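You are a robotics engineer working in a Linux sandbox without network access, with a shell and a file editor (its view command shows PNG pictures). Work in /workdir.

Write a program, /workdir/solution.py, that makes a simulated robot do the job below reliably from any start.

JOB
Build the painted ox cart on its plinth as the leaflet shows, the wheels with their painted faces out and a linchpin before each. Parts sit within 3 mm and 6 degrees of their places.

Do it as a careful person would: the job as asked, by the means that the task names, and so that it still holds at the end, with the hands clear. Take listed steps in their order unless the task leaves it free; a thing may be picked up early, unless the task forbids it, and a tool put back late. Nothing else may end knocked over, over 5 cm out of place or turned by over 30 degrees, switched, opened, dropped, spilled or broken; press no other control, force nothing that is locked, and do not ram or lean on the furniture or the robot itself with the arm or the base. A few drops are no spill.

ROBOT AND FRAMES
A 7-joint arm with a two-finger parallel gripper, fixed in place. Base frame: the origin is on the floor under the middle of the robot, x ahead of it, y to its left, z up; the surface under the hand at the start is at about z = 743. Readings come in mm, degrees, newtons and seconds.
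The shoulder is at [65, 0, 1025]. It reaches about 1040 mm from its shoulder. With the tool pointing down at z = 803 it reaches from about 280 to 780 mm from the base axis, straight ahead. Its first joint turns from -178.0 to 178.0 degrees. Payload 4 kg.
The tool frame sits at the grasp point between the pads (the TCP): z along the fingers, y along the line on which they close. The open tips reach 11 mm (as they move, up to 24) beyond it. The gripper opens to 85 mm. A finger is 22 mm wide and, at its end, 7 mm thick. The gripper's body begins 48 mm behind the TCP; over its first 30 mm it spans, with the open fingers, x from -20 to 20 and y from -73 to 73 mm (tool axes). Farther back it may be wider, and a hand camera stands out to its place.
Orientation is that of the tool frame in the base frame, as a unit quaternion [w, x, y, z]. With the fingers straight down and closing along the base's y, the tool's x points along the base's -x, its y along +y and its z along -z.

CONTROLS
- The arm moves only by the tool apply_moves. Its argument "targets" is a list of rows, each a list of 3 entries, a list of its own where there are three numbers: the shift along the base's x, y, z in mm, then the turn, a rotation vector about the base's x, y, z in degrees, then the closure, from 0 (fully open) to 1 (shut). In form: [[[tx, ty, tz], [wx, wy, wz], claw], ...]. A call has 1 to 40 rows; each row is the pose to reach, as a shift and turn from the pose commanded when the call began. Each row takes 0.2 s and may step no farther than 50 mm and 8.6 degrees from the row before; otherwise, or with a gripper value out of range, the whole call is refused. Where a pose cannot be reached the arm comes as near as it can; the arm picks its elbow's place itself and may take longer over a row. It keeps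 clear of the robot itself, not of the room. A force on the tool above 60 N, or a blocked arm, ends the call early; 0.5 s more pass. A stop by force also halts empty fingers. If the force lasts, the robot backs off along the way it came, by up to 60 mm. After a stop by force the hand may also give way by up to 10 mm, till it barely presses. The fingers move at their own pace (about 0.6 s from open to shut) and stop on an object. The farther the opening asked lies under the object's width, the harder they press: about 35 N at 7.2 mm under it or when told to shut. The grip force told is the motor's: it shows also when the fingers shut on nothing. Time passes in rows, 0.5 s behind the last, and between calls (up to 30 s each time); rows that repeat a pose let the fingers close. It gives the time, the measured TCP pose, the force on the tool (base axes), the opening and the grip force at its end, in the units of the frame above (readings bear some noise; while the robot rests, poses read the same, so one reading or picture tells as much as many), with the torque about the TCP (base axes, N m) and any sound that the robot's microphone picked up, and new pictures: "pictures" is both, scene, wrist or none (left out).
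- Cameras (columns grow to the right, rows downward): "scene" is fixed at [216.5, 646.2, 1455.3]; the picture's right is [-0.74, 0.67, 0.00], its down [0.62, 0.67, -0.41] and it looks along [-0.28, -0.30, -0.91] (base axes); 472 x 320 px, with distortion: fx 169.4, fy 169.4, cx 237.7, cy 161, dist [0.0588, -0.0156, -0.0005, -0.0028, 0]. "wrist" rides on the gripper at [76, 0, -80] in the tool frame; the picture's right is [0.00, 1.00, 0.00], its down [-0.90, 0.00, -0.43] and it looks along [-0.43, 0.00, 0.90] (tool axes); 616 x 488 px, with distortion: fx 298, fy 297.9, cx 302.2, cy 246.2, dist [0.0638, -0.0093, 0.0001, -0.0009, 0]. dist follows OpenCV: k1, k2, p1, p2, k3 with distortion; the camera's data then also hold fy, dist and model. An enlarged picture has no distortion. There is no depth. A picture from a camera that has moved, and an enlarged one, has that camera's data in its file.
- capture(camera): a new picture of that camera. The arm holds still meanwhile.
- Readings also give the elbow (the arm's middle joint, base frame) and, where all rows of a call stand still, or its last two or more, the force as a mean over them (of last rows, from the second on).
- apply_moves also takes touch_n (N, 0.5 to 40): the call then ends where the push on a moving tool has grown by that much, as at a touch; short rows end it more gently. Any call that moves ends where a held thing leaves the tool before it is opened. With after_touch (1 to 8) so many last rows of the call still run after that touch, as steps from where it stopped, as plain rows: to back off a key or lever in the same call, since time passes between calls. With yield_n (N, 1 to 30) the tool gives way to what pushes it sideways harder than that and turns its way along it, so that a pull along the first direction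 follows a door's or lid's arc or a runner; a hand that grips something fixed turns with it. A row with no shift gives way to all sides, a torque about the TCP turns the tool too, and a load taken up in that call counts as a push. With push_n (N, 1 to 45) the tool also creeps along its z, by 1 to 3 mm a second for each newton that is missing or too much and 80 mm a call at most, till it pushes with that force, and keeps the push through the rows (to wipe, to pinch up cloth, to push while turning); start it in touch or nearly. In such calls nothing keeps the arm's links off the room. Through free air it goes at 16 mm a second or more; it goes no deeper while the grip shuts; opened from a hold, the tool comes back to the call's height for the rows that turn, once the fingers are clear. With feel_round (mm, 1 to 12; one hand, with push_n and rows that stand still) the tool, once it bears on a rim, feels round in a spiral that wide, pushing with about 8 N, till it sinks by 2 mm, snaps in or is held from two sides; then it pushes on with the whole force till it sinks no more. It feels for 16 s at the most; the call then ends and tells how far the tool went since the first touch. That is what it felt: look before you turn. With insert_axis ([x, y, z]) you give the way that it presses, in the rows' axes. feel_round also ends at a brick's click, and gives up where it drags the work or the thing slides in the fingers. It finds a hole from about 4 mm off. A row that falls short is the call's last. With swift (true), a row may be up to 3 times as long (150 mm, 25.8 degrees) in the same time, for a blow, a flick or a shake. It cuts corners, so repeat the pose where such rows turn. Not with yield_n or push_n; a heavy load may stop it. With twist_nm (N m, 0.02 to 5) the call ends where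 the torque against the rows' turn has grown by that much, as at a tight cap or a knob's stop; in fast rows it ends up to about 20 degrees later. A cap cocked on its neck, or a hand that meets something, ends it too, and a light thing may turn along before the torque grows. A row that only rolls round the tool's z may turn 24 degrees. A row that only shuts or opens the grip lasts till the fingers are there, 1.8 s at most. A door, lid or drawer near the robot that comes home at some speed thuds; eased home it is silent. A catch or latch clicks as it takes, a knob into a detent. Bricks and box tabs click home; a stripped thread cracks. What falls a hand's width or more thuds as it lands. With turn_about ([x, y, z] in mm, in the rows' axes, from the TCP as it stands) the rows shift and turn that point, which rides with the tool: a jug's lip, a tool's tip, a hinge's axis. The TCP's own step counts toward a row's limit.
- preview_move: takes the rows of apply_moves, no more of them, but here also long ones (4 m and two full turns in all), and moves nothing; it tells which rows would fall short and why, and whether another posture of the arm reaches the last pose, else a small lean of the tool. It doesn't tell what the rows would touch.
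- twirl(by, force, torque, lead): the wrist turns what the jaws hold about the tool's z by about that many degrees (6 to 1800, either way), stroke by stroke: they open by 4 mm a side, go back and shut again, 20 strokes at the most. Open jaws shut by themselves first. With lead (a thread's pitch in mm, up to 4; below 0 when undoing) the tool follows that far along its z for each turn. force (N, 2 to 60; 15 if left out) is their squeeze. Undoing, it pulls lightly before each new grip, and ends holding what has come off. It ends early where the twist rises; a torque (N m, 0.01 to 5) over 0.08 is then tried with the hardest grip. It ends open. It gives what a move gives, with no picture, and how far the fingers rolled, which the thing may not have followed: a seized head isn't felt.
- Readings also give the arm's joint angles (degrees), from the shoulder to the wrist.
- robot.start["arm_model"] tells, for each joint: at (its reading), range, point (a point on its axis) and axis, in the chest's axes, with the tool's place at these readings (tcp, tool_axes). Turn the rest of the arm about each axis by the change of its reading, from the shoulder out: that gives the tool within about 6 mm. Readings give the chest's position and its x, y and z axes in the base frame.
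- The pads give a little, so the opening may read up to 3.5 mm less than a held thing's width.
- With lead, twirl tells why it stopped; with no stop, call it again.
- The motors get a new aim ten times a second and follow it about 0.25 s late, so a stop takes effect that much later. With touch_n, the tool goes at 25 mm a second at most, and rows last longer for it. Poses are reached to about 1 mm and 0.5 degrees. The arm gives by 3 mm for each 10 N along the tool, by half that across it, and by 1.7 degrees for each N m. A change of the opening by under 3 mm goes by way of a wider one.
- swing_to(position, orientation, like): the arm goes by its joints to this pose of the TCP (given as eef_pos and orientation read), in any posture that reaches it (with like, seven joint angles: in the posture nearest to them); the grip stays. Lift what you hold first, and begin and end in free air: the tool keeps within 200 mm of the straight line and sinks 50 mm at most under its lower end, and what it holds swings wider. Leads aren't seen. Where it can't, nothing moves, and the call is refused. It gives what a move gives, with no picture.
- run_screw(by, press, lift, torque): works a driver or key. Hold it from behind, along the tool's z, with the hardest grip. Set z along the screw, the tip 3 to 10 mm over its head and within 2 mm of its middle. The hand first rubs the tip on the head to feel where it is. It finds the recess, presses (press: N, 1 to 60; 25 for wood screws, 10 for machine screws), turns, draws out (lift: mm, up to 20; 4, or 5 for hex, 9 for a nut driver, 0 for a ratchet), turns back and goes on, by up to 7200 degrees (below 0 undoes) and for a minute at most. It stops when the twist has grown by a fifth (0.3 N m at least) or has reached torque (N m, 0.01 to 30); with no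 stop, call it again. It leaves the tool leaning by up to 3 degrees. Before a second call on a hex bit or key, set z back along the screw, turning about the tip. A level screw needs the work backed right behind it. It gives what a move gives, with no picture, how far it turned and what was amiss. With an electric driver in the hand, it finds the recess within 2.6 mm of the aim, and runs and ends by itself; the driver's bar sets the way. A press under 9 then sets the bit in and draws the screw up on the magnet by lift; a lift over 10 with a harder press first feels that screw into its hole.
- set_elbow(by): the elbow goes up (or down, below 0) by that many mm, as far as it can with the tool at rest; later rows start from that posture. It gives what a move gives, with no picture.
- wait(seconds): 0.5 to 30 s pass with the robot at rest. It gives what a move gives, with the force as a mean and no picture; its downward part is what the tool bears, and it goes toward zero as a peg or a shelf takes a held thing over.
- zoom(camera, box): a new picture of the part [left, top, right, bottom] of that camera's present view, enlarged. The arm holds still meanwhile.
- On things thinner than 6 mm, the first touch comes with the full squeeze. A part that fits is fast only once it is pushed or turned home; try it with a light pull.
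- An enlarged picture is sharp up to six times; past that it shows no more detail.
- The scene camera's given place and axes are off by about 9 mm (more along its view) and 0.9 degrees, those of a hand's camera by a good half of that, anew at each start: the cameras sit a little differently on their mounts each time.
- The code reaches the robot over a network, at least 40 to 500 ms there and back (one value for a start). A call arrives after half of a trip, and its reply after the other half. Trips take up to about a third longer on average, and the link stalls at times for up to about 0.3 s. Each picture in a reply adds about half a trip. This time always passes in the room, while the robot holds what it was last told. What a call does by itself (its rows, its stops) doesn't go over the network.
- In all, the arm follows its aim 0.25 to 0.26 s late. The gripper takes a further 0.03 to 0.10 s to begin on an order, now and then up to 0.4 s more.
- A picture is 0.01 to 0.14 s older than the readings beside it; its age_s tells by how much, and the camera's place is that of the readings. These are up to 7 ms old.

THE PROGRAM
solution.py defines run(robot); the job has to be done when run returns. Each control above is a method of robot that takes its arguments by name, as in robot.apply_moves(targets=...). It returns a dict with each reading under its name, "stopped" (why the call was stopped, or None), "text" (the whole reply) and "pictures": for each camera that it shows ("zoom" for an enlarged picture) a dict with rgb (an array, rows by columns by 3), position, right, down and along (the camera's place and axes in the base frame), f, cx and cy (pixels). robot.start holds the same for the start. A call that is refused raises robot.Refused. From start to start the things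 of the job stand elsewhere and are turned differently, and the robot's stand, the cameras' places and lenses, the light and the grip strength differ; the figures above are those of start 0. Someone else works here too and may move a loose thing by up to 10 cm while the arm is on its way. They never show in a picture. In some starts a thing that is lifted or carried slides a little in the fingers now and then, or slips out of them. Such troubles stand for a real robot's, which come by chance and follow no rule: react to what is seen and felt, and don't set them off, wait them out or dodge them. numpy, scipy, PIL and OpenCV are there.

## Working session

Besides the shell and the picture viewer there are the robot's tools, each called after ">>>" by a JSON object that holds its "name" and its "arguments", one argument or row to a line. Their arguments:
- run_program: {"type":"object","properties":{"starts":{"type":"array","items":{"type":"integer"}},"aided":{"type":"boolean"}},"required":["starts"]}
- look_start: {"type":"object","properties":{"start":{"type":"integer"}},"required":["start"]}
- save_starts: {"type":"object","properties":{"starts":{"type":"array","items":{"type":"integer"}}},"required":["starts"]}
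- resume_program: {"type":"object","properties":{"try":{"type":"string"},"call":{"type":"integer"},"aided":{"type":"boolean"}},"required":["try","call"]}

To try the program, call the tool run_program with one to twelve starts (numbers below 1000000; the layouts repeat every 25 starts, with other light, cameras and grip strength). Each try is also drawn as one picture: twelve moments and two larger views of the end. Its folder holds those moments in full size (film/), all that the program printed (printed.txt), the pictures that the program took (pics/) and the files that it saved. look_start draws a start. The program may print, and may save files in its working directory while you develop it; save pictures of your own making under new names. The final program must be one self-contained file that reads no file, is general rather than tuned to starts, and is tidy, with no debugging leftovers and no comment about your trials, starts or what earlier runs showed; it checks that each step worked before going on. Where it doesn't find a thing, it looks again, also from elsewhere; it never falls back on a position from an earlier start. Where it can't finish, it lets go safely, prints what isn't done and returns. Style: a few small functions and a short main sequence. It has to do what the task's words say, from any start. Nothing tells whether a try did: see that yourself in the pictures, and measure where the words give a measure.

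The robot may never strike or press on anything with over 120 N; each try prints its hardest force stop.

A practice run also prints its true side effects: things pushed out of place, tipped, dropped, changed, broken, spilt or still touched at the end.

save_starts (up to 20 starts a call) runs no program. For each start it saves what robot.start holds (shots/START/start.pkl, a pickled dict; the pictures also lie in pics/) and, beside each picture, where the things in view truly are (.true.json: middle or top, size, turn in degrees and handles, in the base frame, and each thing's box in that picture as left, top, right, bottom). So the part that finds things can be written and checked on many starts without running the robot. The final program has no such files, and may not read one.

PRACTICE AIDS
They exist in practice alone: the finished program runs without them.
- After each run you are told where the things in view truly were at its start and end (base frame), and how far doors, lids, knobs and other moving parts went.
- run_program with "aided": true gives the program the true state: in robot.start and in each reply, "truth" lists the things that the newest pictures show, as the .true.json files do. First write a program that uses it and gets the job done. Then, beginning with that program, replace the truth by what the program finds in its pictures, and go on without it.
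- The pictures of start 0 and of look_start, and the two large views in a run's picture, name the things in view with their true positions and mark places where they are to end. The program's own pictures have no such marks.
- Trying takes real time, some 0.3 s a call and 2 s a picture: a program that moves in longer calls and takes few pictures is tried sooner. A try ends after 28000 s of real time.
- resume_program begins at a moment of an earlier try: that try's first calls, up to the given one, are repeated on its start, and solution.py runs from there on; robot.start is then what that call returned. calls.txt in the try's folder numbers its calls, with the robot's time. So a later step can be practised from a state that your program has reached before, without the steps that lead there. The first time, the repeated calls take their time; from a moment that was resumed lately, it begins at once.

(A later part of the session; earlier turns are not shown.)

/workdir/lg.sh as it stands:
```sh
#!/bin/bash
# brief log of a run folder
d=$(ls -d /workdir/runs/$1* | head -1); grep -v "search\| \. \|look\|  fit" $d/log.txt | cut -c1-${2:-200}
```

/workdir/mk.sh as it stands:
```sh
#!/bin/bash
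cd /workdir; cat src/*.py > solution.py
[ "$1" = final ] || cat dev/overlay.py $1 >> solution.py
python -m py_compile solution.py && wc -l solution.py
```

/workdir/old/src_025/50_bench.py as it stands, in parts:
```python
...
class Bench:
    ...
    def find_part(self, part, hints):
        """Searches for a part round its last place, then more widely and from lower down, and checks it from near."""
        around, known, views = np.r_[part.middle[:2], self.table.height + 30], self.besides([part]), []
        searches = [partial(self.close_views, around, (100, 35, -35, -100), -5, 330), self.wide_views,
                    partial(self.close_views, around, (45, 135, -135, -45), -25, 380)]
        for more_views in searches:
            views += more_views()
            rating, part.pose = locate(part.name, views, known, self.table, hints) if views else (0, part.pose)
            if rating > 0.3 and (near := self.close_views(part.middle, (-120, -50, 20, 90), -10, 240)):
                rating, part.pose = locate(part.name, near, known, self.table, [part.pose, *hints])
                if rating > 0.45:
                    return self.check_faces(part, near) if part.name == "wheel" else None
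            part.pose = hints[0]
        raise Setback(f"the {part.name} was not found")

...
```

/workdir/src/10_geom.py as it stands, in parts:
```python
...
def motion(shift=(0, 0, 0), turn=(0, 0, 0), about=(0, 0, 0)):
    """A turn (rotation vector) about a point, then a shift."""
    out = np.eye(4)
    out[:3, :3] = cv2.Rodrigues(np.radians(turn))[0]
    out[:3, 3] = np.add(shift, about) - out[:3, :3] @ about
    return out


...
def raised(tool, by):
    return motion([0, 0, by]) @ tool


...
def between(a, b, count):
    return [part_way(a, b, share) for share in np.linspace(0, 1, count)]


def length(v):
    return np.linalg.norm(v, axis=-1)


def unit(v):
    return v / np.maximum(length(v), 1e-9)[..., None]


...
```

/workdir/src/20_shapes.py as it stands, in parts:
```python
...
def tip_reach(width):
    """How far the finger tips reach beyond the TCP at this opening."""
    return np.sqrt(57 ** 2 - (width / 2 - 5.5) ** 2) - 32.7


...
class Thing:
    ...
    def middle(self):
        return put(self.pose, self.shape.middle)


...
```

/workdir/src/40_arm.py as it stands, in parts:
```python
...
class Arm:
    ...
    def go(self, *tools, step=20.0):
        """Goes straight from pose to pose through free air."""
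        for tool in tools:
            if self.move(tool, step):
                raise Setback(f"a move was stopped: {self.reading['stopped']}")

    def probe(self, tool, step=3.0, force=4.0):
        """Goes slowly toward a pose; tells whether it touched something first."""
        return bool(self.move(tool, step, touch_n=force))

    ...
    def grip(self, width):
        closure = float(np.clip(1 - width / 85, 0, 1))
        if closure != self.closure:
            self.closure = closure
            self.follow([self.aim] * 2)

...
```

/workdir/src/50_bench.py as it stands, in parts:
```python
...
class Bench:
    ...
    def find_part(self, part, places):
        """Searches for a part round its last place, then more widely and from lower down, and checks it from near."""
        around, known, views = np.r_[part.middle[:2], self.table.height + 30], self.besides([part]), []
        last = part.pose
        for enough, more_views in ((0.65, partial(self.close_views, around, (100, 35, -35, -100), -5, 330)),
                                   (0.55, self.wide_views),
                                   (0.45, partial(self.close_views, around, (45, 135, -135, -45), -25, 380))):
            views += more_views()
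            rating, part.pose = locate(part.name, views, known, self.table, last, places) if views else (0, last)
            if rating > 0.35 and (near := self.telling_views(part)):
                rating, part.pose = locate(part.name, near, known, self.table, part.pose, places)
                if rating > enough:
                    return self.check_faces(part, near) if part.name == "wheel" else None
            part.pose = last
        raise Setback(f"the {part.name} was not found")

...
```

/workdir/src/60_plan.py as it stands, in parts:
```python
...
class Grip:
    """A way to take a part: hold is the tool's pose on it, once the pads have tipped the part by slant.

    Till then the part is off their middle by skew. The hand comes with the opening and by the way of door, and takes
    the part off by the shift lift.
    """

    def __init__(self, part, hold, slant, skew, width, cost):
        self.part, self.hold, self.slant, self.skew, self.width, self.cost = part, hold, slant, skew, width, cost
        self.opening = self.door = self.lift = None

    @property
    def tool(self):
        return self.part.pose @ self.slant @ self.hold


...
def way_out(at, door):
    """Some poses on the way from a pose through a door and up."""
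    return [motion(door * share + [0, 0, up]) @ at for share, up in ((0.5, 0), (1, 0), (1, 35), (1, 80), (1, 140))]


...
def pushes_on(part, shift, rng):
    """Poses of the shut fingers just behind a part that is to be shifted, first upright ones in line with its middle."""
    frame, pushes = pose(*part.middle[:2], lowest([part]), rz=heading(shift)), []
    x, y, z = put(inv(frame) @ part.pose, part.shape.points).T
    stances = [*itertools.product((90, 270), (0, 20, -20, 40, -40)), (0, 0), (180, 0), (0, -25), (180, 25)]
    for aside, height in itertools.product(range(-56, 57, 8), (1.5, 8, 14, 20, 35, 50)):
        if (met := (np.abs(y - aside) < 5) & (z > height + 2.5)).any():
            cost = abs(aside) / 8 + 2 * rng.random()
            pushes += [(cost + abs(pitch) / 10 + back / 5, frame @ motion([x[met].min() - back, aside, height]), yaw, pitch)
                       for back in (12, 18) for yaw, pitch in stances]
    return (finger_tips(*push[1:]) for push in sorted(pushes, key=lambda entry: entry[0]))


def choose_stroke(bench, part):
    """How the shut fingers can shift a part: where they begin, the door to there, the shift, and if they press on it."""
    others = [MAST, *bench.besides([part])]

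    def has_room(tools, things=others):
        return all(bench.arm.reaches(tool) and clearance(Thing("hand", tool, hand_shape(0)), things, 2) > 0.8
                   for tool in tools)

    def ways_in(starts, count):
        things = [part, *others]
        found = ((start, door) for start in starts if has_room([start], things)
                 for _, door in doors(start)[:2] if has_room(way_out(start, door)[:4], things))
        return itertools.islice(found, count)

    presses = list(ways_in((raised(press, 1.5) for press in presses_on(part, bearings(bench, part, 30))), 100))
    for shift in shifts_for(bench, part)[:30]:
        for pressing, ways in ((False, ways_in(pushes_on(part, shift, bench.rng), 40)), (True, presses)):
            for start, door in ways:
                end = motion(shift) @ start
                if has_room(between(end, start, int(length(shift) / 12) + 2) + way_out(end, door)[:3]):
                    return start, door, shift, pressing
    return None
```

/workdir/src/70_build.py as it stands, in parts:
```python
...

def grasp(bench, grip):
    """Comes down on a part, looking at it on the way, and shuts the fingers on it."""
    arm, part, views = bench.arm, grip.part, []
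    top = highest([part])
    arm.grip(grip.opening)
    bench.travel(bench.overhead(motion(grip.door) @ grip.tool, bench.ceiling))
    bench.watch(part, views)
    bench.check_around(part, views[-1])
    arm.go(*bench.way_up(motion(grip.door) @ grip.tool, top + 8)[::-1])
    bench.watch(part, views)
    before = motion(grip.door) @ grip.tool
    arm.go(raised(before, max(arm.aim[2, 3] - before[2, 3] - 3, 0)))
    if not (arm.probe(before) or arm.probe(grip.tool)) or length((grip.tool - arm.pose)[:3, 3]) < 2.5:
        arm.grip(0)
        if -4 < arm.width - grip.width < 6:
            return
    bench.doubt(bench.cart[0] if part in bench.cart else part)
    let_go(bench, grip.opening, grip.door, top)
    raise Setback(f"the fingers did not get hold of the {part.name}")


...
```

```bash
cd /workdir; ./lg.sh 026_start103 190; cat tmp/l2_new.txt; cut -c1-150 tmp/l5_new.txt
```

```text
1457.0 c649 PRINT Looking for the long board.
1485.3 c669 locate long board [1, 2, 3, 4] 0.95 [451.0 554.7 745.1 | 62.4 0.7 48.4] Terr [0.5 0.7 1.4] tilt 65 t10
1535.4 c691 locate long board [5, 6, 7, 8] 0.93 [450.7 554.9 745.1 | 62.9 0.1 48.4] Terr [0.2 0.7 1.2] tilt 65 t9
1535.4 c691 stroke long board [441.2 462.6 788.3 | -180.0 40.0 -150.0] [-16.7   -9.64  22.98] [-36.    62.35   0.  ] False
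1592.0 c702 PRINT Looking for the long board.
1622.5 c721 locate long board [9, 10, 11, 12] 1.08 [442.3 571.2 746.4 | 90.0 -0.0 47.3] Terr [0.9 0.3 1.4] tilt 90 t9
1669.5 c742 locate long board [13, 14, 15, 16] 1.08 [442.3 571.2 746.4 | 90.0 0.0 47.3] Terr [0.9 0.3 1.4] tilt 90 t10
1669.5 c742 stroke long board [437.2 545.7 774.5 | 180.0 0.0 138.0] [-0. -0. 25.] [-31.25  28.06   0.  ] True
1713.1 c752 PRINT Looking for the long board.
1747.8 c774 locate long board [17, 18, 19, 20] 0.98 [416.0 595.0 746.4 | 90.0 -0.0 51.9] Terr [1.2 0.  1.4] tilt 90 t8
1795.1 c793 locate long board [21, 22, 23, 24] 1.09 [415.8 594.8 746.4 | 90.0 0.0 52.0] Terr [ 1.1 -0.1  1.4] tilt 90 t9
1795.1 c793 stroke long board [477.4 554.3 771.8 | 180.0 25.0 150.0] [-0. -0. 25.] [-15.59   9.     0.  ] False
1836.8 c806 PRINT Looking for the long board.
1870.9 c828 locate long board [25, 26, 27, 28] 0.95 [409.6 598.4 746.4 | -90.0 -0.0 -127.2] Terr [ 1.1 -0.2  1.4] tilt 90 t8
1917.8 c847 locate long board [29, 30, 31, 32] 1.09 [409.6 598.4 746.4 | 90.0 -0.0 52.8] Terr [ 1.1 -0.2  1.4] tilt 90 t8
1917.8 c847 stroke long board [497.3 616.3 771.8 | -180.0 25.0 -150.0] [ 0. -0. 25.] [-15.59  -9.     0.  ] False
1956.5 c858 PRINT Looking for the long board.
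1989.2 c878 locate long board [33, 34, 35, 36] 1.04 [405.1 597.5 746.4 | 90.0 -0.0 55.5] Terr [1.4 0.  1.4] tilt 90 t8
2035.7 c898 locate long board [37, 38, 39, 40] 1.08 [404.9 597.5 746.4 | 90.0 -0.0 55.5] Terr [1.2 0.1 1.4] tilt 90 t8
2035.7 c898 plan long board 55.41 [430.0 580.2 764.2 | 180.0 -0.0 55.5] lean 0.00 61 67 [0.0 -0.0 0.0 | 0.0 0.0 -0.0] 32
2076.8 c910 PRINT Setback: a part slipped out of the fingers.
2076.8 c910 DROPPED long board [404.2 596.3 920.6 | 89.8 -0.0 55.5]
2076.8 c910 PRINT Looking for the long board.
2115.7 c935 locate long board [43, 44, 45, 46] 0.87 [380.2 610.1 746.4 | 90.0 -0.0 55.6] Terr [0.6 0.7 1.4] tilt 90 t8
2163.7 c955 locate long board [47, 48, 49, 50] 1.07 [380.0 609.9 746.4 | 90.0 -0.0 55.7] Terr [0.4 0.5 1.4] tilt 90 t9
2163.7 c955 plan long board 51.39 [405.2 592.7 764.2 | -180.0 -0.0 55.7] lean 0.00 61 77 [0.0 0.0 -0.0 | -0.0 0.0 -0.0] 32
2213.5 c973   held 53 long board [-0.5 -0.   0.3  0.2 -0.2 -0.1] Terr [ 0.2 -0.6  1. ] tilt 90
2219.2 c976   held 54 long board [-0.3 -0.2  0.4  0.2  0.1 -0.1] Terr [ 0.4 -0.8  1.1] tilt 90
2221.3 c978   held 55 long board [-0.1 -0.2  0.1  0.3  0.1 -0.1] Terr [-0. -0.  1.] tilt 90
2224.9 c980 gap 0.41 0.41 [0.6 0.4 -0.5 | 0.2 -0.1 0.3] [-0.13 -0.16  0.1   0.3   0.1  -0.1 ] True
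2250.8 c993 confirm 0.80 [0.1 0.1 -0.1 | 0.2 -0.2 0.1] long board
2250.8 c993 plan long board 27.02 [667.9 60.2 766.7 | -179.8 19.9 -0.2] lean 19.89 61 77 [-0.0 0.0 0.0 | 0.0 0.0 0.0] 32
2286.8 c1007 PRINT Setback: a part slipped out of the fingers.
2286.8 c1007 DROPPED long board [493.8 606.6 1050.7 | 127.5 -54.2 19.2]
2286.8 c1007 PRINT Looking for the long board.
2311.3 c1023 locate long board [61, 62, 63, 64] 1.04 [664.5 693.0 746.4 | -90.0 0.0 28.7] Terr [ 0.8  1.9 -0.6] tilt 93 t8
2327.4 c1028 locate long board [65] 0.97 [663.6 692.0 746.4 | 90.0 -0.0 -150.9] Terr [-0.4  0.9 -0.6] tilt 93 t2
2327.4 c1028 PRINT Setback: there is no grip on the long board.
2327.4 c1028 PRINT Looking for the long board.
2355.2 c1037 locate long board [66, 67] 1.01 [663.5 692.4 746.4 | 90.0 -0.0 -151.0] Terr [-0.4  1.3 -0.6] tilt 93 t4
2366.3 c1042 locate long board [68] 0.93 [663.5 692.2 746.4 | 90.0 0.0 -150.7] Terr [-0.6  1.  -0.6] tilt 93 t2
2366.3 c1042 PRINT Setback: there is no grip on the long board.
2366.3 c1042 PRINT Looking for the long board.
2395.2 c1051 locate long board [69, 70] 1.02 [663.5 692.4 746.4 | 90.0 0.0 -150.9] Terr [-0.4  1.3 -0.6] tilt 93 t4
2406.0 c1056 locate long board [71] 0.98 [663.3 692.0 749.8 | 92.0 1.5 -151.1] Terr [-0.5  1.   1.7] tilt 93 t2
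2406.0 c1056 PRINT Setback: there is no grip on the long board.
2406.0 c1056 PRINT Looking for the long board.
2435.0 c1065 locate long board [72, 73] 0.98 [663.3 692.4 746.4 | 90.0 0.0 -150.9] Terr [-0.6  1.2 -0.6] tilt 93 t4
2445.0 c1070 locate long board [74] 0.96 [663.3 692.2 746.4 | 90.0 0.0 -150.7] Terr [-0.7  1.  -0.6] tilt 93 t2
2445.0 c1070 PRINT Setback: there is no grip on the long board.
2445.0 c1070 PRINT Looking for the long board.
2473.5 c1079 locate long board [75, 76] 0.99 [663.4 692.3 746.4 | 90.0 -0.0 -151.2] Terr [-0.4  1.2 -0.6] tilt 93 t3
2484.2 c1084 locate long board [77] 0.93 [663.7 692.0 746.4 | 90.0 -0.0 -150.7] Terr [-0.4  0.8 -0.6] tilt 93 t2
2484.2 c1084 PRINT Setback: there is no grip on the long board.
2484.2 c1084 PRINT Looking for the long board.
2513.7 c1093 locate long board [78, 79] 1.00 [663.6 692.5 746.4 | 90.0 -0.0 -151.0] Terr [-0.3  1.4 -0.6] tilt 93 t4
2523.7 c1098 locate long board [80] 0.96 [663.6 692.2 746.4 | 90.0 -0.0 -150.8] Terr [-0.4  1.1 -0.6] tilt 93 t2
2523.7 c1098 PRINT Setback: there is no grip on the long board.
2523.7 c1098 PRINT Looking for the long board.
2553.1 c1107 locate long board [81, 82] 1.03 [663.4 692.3 746.4 | 90.0 0.0 -150.9] Terr [-0.5  1.1 -0.6] tilt 93 t3
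2563.2 c1112 locate long board [83] 0.95 [663.3 692.5 746.4 | 90.0 0.0 -150.7] Terr [-0.7  1.3 -0.6] tilt 93 t2
2563.2 c1112 PRINT Setback: there is no grip on the long board.
2563.2 c1112 cpu 307.42
100/223 long  t0 q0.13 e437; 100/275 long  t0 q0.70 e448; 100/325 short t0 q0.21 e240; 102/167 long  t0 q0.58 e6; 102/236 short t90 q0.31 e83; 102/247 short t90 q0.29 e13; 103/267 short t0 q0.67 e265; 103/357 short t0 q0.89 e381; 104/327 short t7 q0.67 e145; 108/223 long  t0 q0.21 e327; 108/433 short t0 q0.59 e363; 111/128 long  t7 q0.42 e1;
ok 28/39 mean q 0.86 time 8.7
100/223-226 long  was 0.47 now 0.80 e2   409.0   406.9  860.9 |   -0.0    0.0 -133.5 t9  PH 0.30   122.7   716.9  748.5 |   -0.4   -0.2  -32.2 bur 0.2
100/227-230 long  was 0.44 now 0.88 e2   408.8   406.5  860.9 |   -0.0   -0.0 -133.5 t9  PH 0.25   378.1   768.1  812.1 |  -98.7  -18.7 -103.2 bur 0.0
100/275-278 long  was 0.40 now 0.70 e2   147.9   752.0  748.3 |   -0.5   -1.3  -31.9 t7  PH 0.44   127.6   718.6  743.5 |   -0.0    0.0  -31.5 bur 0.3
100/279-282 long  was 0.35 now 0.84 e2   147.8   752.6  748.5 |    0.2    0.2  -32.0 t6  PH 0.28   113.0   717.2  741.5 |  -12.2    7.3  -33.7 bur 0.3
100/325-328 short was 0.40 now 0.79 e1   326.8   385.4  860.4 |   -0.0    0.0  137.0 t7  PH 0.24   100.0   678.3  748.5 |   -1.1   -0.0  -32.6 bur 0.2
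100/329-332 short was 0.33 now 0.69 e2   326.6   385.4  860.7 |   -0.0    0.0  137.0 t7  PH 0.29   150.0   754.1  748.5 |    0.8   -0.2  -31.9 bur 0.2
102/167-170 long  was 0.48 now 0.58 e6   602.1   278.4  744.1 |    0.0    0.0  -91.9 t6  PH 0.17   303.4    95.4  807.7 | -137.1  -90.0    0.0 bur 0.1
102/171-174 long  was 0.67 now 0.71 e2   599.1   281.9  749.1 |    0.1    0.3  -91.5 t7  PH 0.11   350.0    88.7  807.7 | -110.7   90.0    0.0 bur 0.2
105/299-302 short was 0.53 now 0.61 e2   295.7   610.2  749.0 |    0.1   -0.3  -55.4 t7  PH 0.33   366.4   663.2  744.0 |   -0.0    0.0  124.2 bur 0.3
105/303-306 short was 0.51 now 0.67 e2   296.1   610.3  749.0 |    0.3   -0.2  -55.5 t7  PH 0.23   365.4   659.2  749.1 |   -0.6    0.9  -53.5 bur 0.2
106/202-205 long  was 0.40 now 0.68 e2   591.0   188.4  749.2 |   -0.1    0.2  -83.2 t8  PH 0.22   548.7   182.9  749.2 |    0.3   -0.5  -80.7 bur 0.2
106/206-209 long  was 0.52 now 0.49 e4   592.8   188.2  744.2 |    0.0    0.0  -83.9 t8  PH 0.26   546.2   182.8  749.3 |   -3.4    0.2  -83.9 bur 0.2
107/253-256 long  was 0.17 now 0.90 e-1   488.7   299.1  860.7 |    0.0   -0.0   47.9 t10  PH 0.18   317.7   573.3  748.7 |    0.5    0.1  -55.1 bur 0
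107/253-261 long  was 0.10 now 0.89 e-1   488.9   299.2  860.9 |   -0.0    0.0   47.9 t20  PH 0.54   322.5   570.2  743.7 |   -0.0   -0.0  -54.9 bur 0
107/292-295 short was 0.23 now 0.25 e-1   500.2   308.7  876.7 |   -7.1  -39.7 -126.9 t10  PH 0.69   553.3   334.0  860.1 |    0.0   -0.0  137.7 bur 0
107/292-300 short was 0.21 now 0.42 e-1   489.3   316.4  862.1 |  -22.2  -27.6 -122.4 t20  PH 0.69   553.0   334.5  860.6 |    0.0    0.0  137.6 bur 0
108/223-226 long  was 0.39 now 0.80 e12   366.6   669.5  749.2 |   -0.0   -0.0  -33.2 t7  PH 0.54   353.3   630.3  748.8 |    0.1    0.3  -33.4 bur 0.
108/223-231 long  was 0.31 now 0.83 e3   369.6   667.8  761.6 |   -0.5    0.0  146.8 t14  PH 0.53   349.0   633.1  748.8 |    0.0    0.8  -33.5 bur 0.
108/232-235 long  was 0.40 now 0.78 e2   370.6   667.3  761.3 |    0.6    0.2  -33.2 t8  PH 0.30   347.5   631.1  745.5 |   -6.5    7.7  -35.2 bur 0.3
110/206-209 long  was 0.17 now 0.73 e6   294.5   677.0  752.7 |    0.0    0.0  -39.0 t7  PH 0.56   264.6   644.4  748.9 |    0.2   -0.0  -38.9 bur 0.2
110/206-214 long  was 0.38 now 0.79 e3   293.3   675.4  749.0 |   -2.3    0.6  -38.9 t13  PH 0.58   267.2   641.2  748.9 |   -0.7    0.2  -38.7 bur 0.
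110/215-218 long  was 0.24 now 0.80 e2   293.9   677.7  748.9 |    0.6    0.3  -38.8 t7  PH 0.18   263.1   645.6  748.9 |    1.4   -0.2  -39.1 bur 0.2
111/128-131 long  was 0.55 now 0.42 e2   215.3   631.4  748.8 |    1.5   -1.8  -68.4 t8  PH 0.10   243.8   648.0  805.3 |  180.0   -0.0  -66.0 bur 0.2
111/132-135 long  was 0.55 now 0.38 e4   216.9   632.3  743.8 |   -0.0    0.0  111.9 t9  PH 0.19   157.3   387.1  807.4 |  -15.2   90.0    0.0 bur 0.1
111/200-203 short was 0.18 now 0.71 e6   128.8   624.8  743.8 |    0.0    0.0  -67.8 t8  PH 0.19   217.9   632.9  743.8 |    0.0   -0.0  112.4 bur 0.3
111/200-208 short was 0.47 now 0.64 e0   125.2   625.0  748.6 |    0.0    0.0  112.5 t17  PH 0.40   217.7   637.6  748.8 |    1.3    0.5  -67.6 bur 0.
101/149-152 short was 0.81 now 0.81 e1   532.1   392.4  860.6 |    0.0    0.0  135.5 t10  PH 0.14   304.2   554.5  748.6 |    1.5    0.0  -14.4 bur 0.
101/153-156 short was 0.67 now 0.67 e1   532.8   391.7  860.0 |    0.0   -0.0  -44.8 t11  PH 0.27   307.0   552.0  743.5 |   -0.0   -0.0  165.7 bur 0.
109/231-234 short was 0.70 now 0.73 e2   503.2   289.2  860.5 |    0.4   -0.0  134.7 t10  PH 0.17   316.6   598.3  748.7 |    0.1    0.0  -71.8 bur 0.
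109/235-238 short was 0.64 now 0.68 e2   503.1   290.0  861.0 |   -0.0    0.0  -45.3 t10  PH 0.36   552.1   691.1  779.8 |  -90.0    0.0  163.4 bur 0.
```

View /workdir/runs/026_start103/film.png

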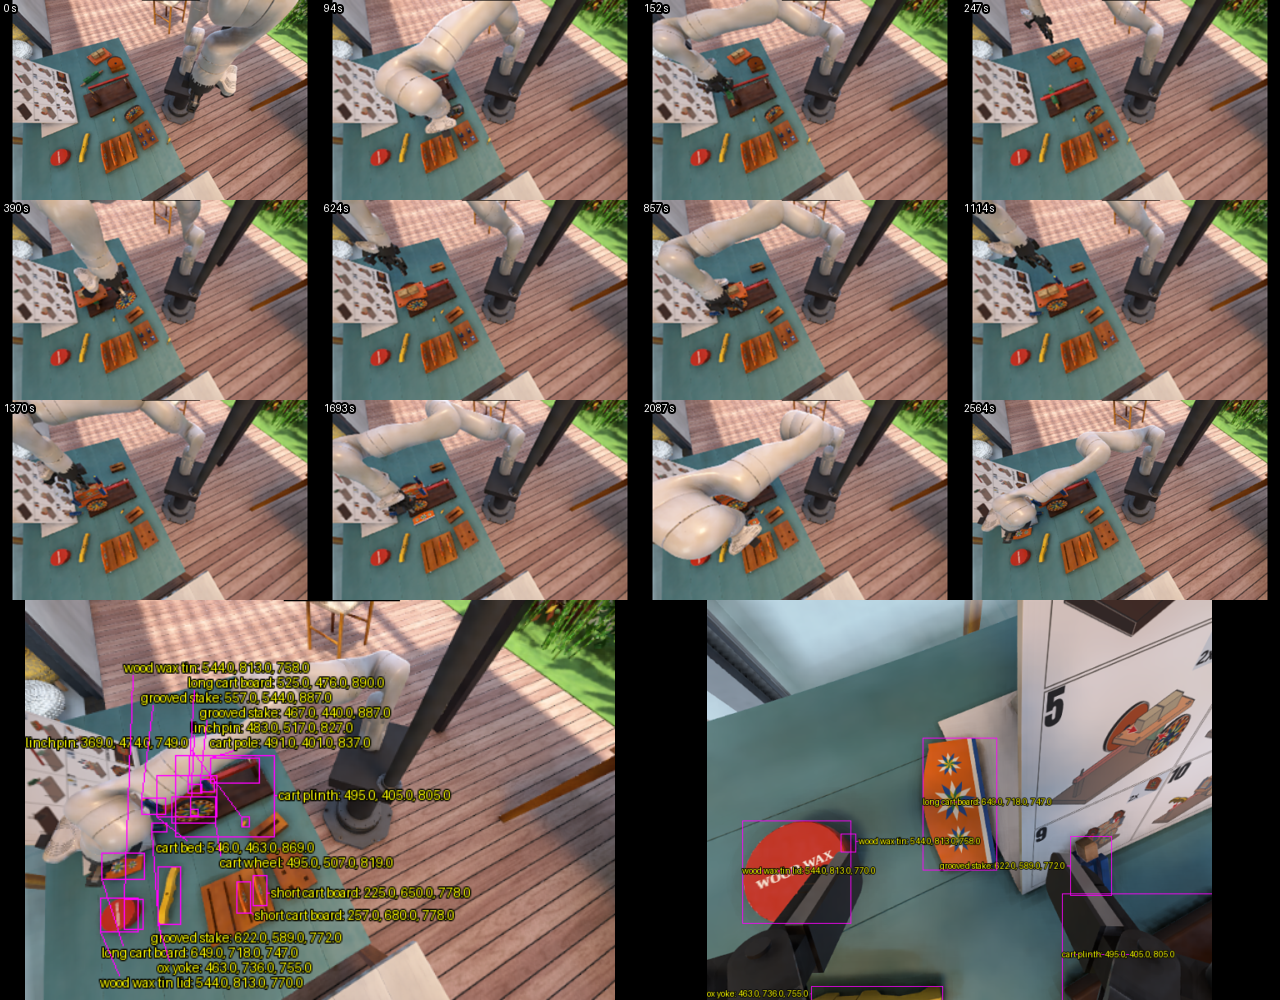

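```bash
cd /workdir; grep -n -B9 "Setback: a part slipped" runs/026_start103/log.txt | grep -v "fit\|look" | cut -c1-200 | head -24; python - <<'E'
def sub(f,a,b):
    s=open(f).read(); assert s.count(a)==1,(f,a,s.count(a)); open(f,'w').write(s.replace(a,b))
sub('src/50_bench.py','((0.65, partial','((0.58, partial')
sub('src/50_bench.py','(0.55, self.wide_views)','(0.48, self.wide_views)')
sub('src/50_bench.py','(0.45, partial(self.close','(0.36, partial(self.close')
sub('src/50_bench.py','if rating > 0.35 and (near','if rating > 0.3 and (near')
sub('src/60_plan.py','''    Till then the part is off their middle by skew. The hand comes with the opening and by the way of door, and takes
    the part off by the shift lift.
    """

    def __init__(self, part, hold, slant, skew, width, cost):
        self.part, self.hold, self.slant, self.skew, self.width, self.cost = part, hold, slant, skew, width, cost
        self.opening = self.door = self.lift = None
''','''    Till then the part is off their middle by skew. They bite so deep on so wide a spot. The hand comes with the
    opening and by the way of door, and takes the part off by the shift lift.
    """

    def __init__(self, part, hold, slant, skew, width, bite, cost):
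        self.part, self.hold, self.slant, self.skew = part, hold, slant, skew
        self.width, self.bite, self.cost = width, bite, cost
        self.opening = self.door = self.lift = None
''')
sub('src/60_plan.py','skew, width,\n                               cost +','skew, width, bite,\n                               cost +')
sub('src/60_plan.py','''                end = motion(shift) @ start
                if has_room(between(end, start, int(length(shift) / 12) + 2) + way_out(end, door)[:3]):
                    return start, door, shift, pressing
''','''                end = motion(shift + 8 * unit(shift)) @ start
                if has_room(between(end, start, int(length(shift) / 12) + 3) + way_out(end, door)[:3]):
                    return start, door, (end - start)[:3, 3], pressing
''')
sub('src/70_build.py','''        arm.grip(0)
        if -4 <''','''        if grip.bite < 4.5:
            feel_for_floor(arm, grip)
        arm.grip(0)
        if -4 <''')
sub('src/70_build.py','''def grasp(bench, grip):''','''def feel_for_floor(arm, grip):
    """Sets the open fingers so that their tips, which reach farther as they shut, just meet the floor under a part."""
    growth = (tip_reach(grip.width) - tip_reach(grip.opening)) * -grip.tool[2, 2]
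    touched = arm.probe(raised(grip.tool, -growth - 6), step=1, force=2.5)
    arm.go(raised(arm.aim, growth) if touched else raised(grip.tool, -1.5))


def grasp(bench, grip):''')
E
awk 'length>120{print FILENAME": "FNR": "length}' src/*
```

```text
282-2064.9 c904    . apply (9, [5.6, 8.6, -177.4], 0.21)  [430.2 581.1 790.2 | 179.8 -0.0 55.4] e [-0.   0.7  1. ] w66.8 F [-0.3, 0.5, 1.7] 
286-2066.4 c906    . apply (1, [-0.2, -0.3, -0.0], 0.21)  [429.9 580.4 788.9 | 179.8 -0.0 55.4] e [-0.1  0.3 -0.3] w66.8 F [0.7, -0.6, 0.7] 
287-2069.0 c907    . apply (9, [0.0, -0.0, -25.0], 0.21) {'touch_n': 4.0} [429.1 581.1 764.1 | 179.9 0.1 55.5] e [-0.9  1.  -0.1] w66.8 F [0.7, 0.4, -0.5] 
288-2070.9 c908    . apply (2, [0.0, 0.0, 0.0], 1.0)  [429.4 580.7 764.6 | 179.9 0.1 55.4] e [-0.6  0.6  0.4] w60.5 F [-0.2, 1.3, -0.1] 
289-2073.3 c909    . apply (8, [-0.0, 0.0, 28.0], 1.0)  [430.5 580.3 792.4 | 179.9 0.1 55.4] e [0.5 0.2 0.2] w60.5 F [-0.5, -0.1, 0.4] 
290:2076.8 c910 PRINT Setback: a part slipped out of the fingers.
--
408-2270.7 c1001    . apply (1, [0.5, -0.1, 0.0], 0.09)  [668.5 60.0 791.7 | 180.0 19.8 -0.2] e [ 0.2 -0.1  0. ] w77.4 F [0.0, -0.4, 0.1] 
409-2273.3 c1002    . apply (9, [0.0, 0.1, -25.0], 0.09) {'touch_n': 4.0} [667.8 60.9 766.2 | 180.0 19.9 -0.2] e [-0.5  0.7 -0.5] w77.4 F [0.5, 0.6, -0.5] 
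410-2275.1 c1003    . apply (2, [0.0, 0.0, 0.0], 1.0)  [668.2 60.7 766.8 | -179.6 19.9 0.1] e [-0.1  0.5  0.1] w61.0 F [0.2, 0.6, -0.7] 
411-2277.3 c1004    . apply (7, [-0.0, -0.1, 28.0], 1.0)  [668.0 60.6 794.8 | -179.6 19.9 0.1] e [-0.3  0.5  0.1] w61.0 F [-0.4, 0.3, -0.4] 
412-2278.8 c1005    . apply (3, [0.0, 0.0, 48.1], 1.0)  [668.4 60.2 843.8 | -179.6 19.9 0.1] e [0.1 0.1 1. ] w61.0 F [0.2, 0.4, -1.1] 
413-2282.2 c1006    . apply (13, [-139.3, -13.8, 210.0], 1.0)  [528.6 46.2 1052.5 | -179.6 19.9 0.1] e [-0.4 -0.2 -0.3] w61.0 F [-0.1, -0.2, 0.1] 
414:2286.8 c1007 PRINT Setback: a part slipped out of the fingers.
src/60_plan.py: 363: 121
src/60_plan.py: 370: 124
src/60_plan.py: 376: 121
src/70_build.py: 243: 141
```

```bash
cd /workdir; python - <<'E'
def sub(f,a,b):
    s=open(f).read(); assert s.count(a)==1,(f,a,s.count(a)); open(f,'w').write(s.replace(a,b))
sub('src/60_plan.py','''"""Poses of the shut fingers just behind a part that is to be shifted, first upright ones in line with its middle."""''','''"""Poses of the shut fingers just behind a part that is to be shifted, first upright ones at its middle."""''')
sub('src/60_plan.py','''            cost = abs(aside) / 8 + 2 * rng.random()
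            pushes += [(cost + abs(pitch) / 10 + back / 5, frame @ motion([x[met].min() - back, aside, height]), yaw, pitch)
''','''            cost, spot = abs(aside) / 8 + 2 * rng.random(), frame @ motion([x[met].min(), aside, height])
            pushes += [(cost + abs(pitch) / 10 + back / 5, spot @ motion([-back, 0, 0]), yaw, pitch)
''')
sub('src/60_plan.py','''"""How the shut fingers can shift a part: where they begin, the door to there, the shift, and if they press on it."""''','''"""How the shut fingers can shift a part: their first pose, the door to it, the shift, and if they press on it."""''')
E
./mk.sh; cp -r src old/src_027; ps aux | grep -c "python l"
```

```text
2097 solution.py
1
```

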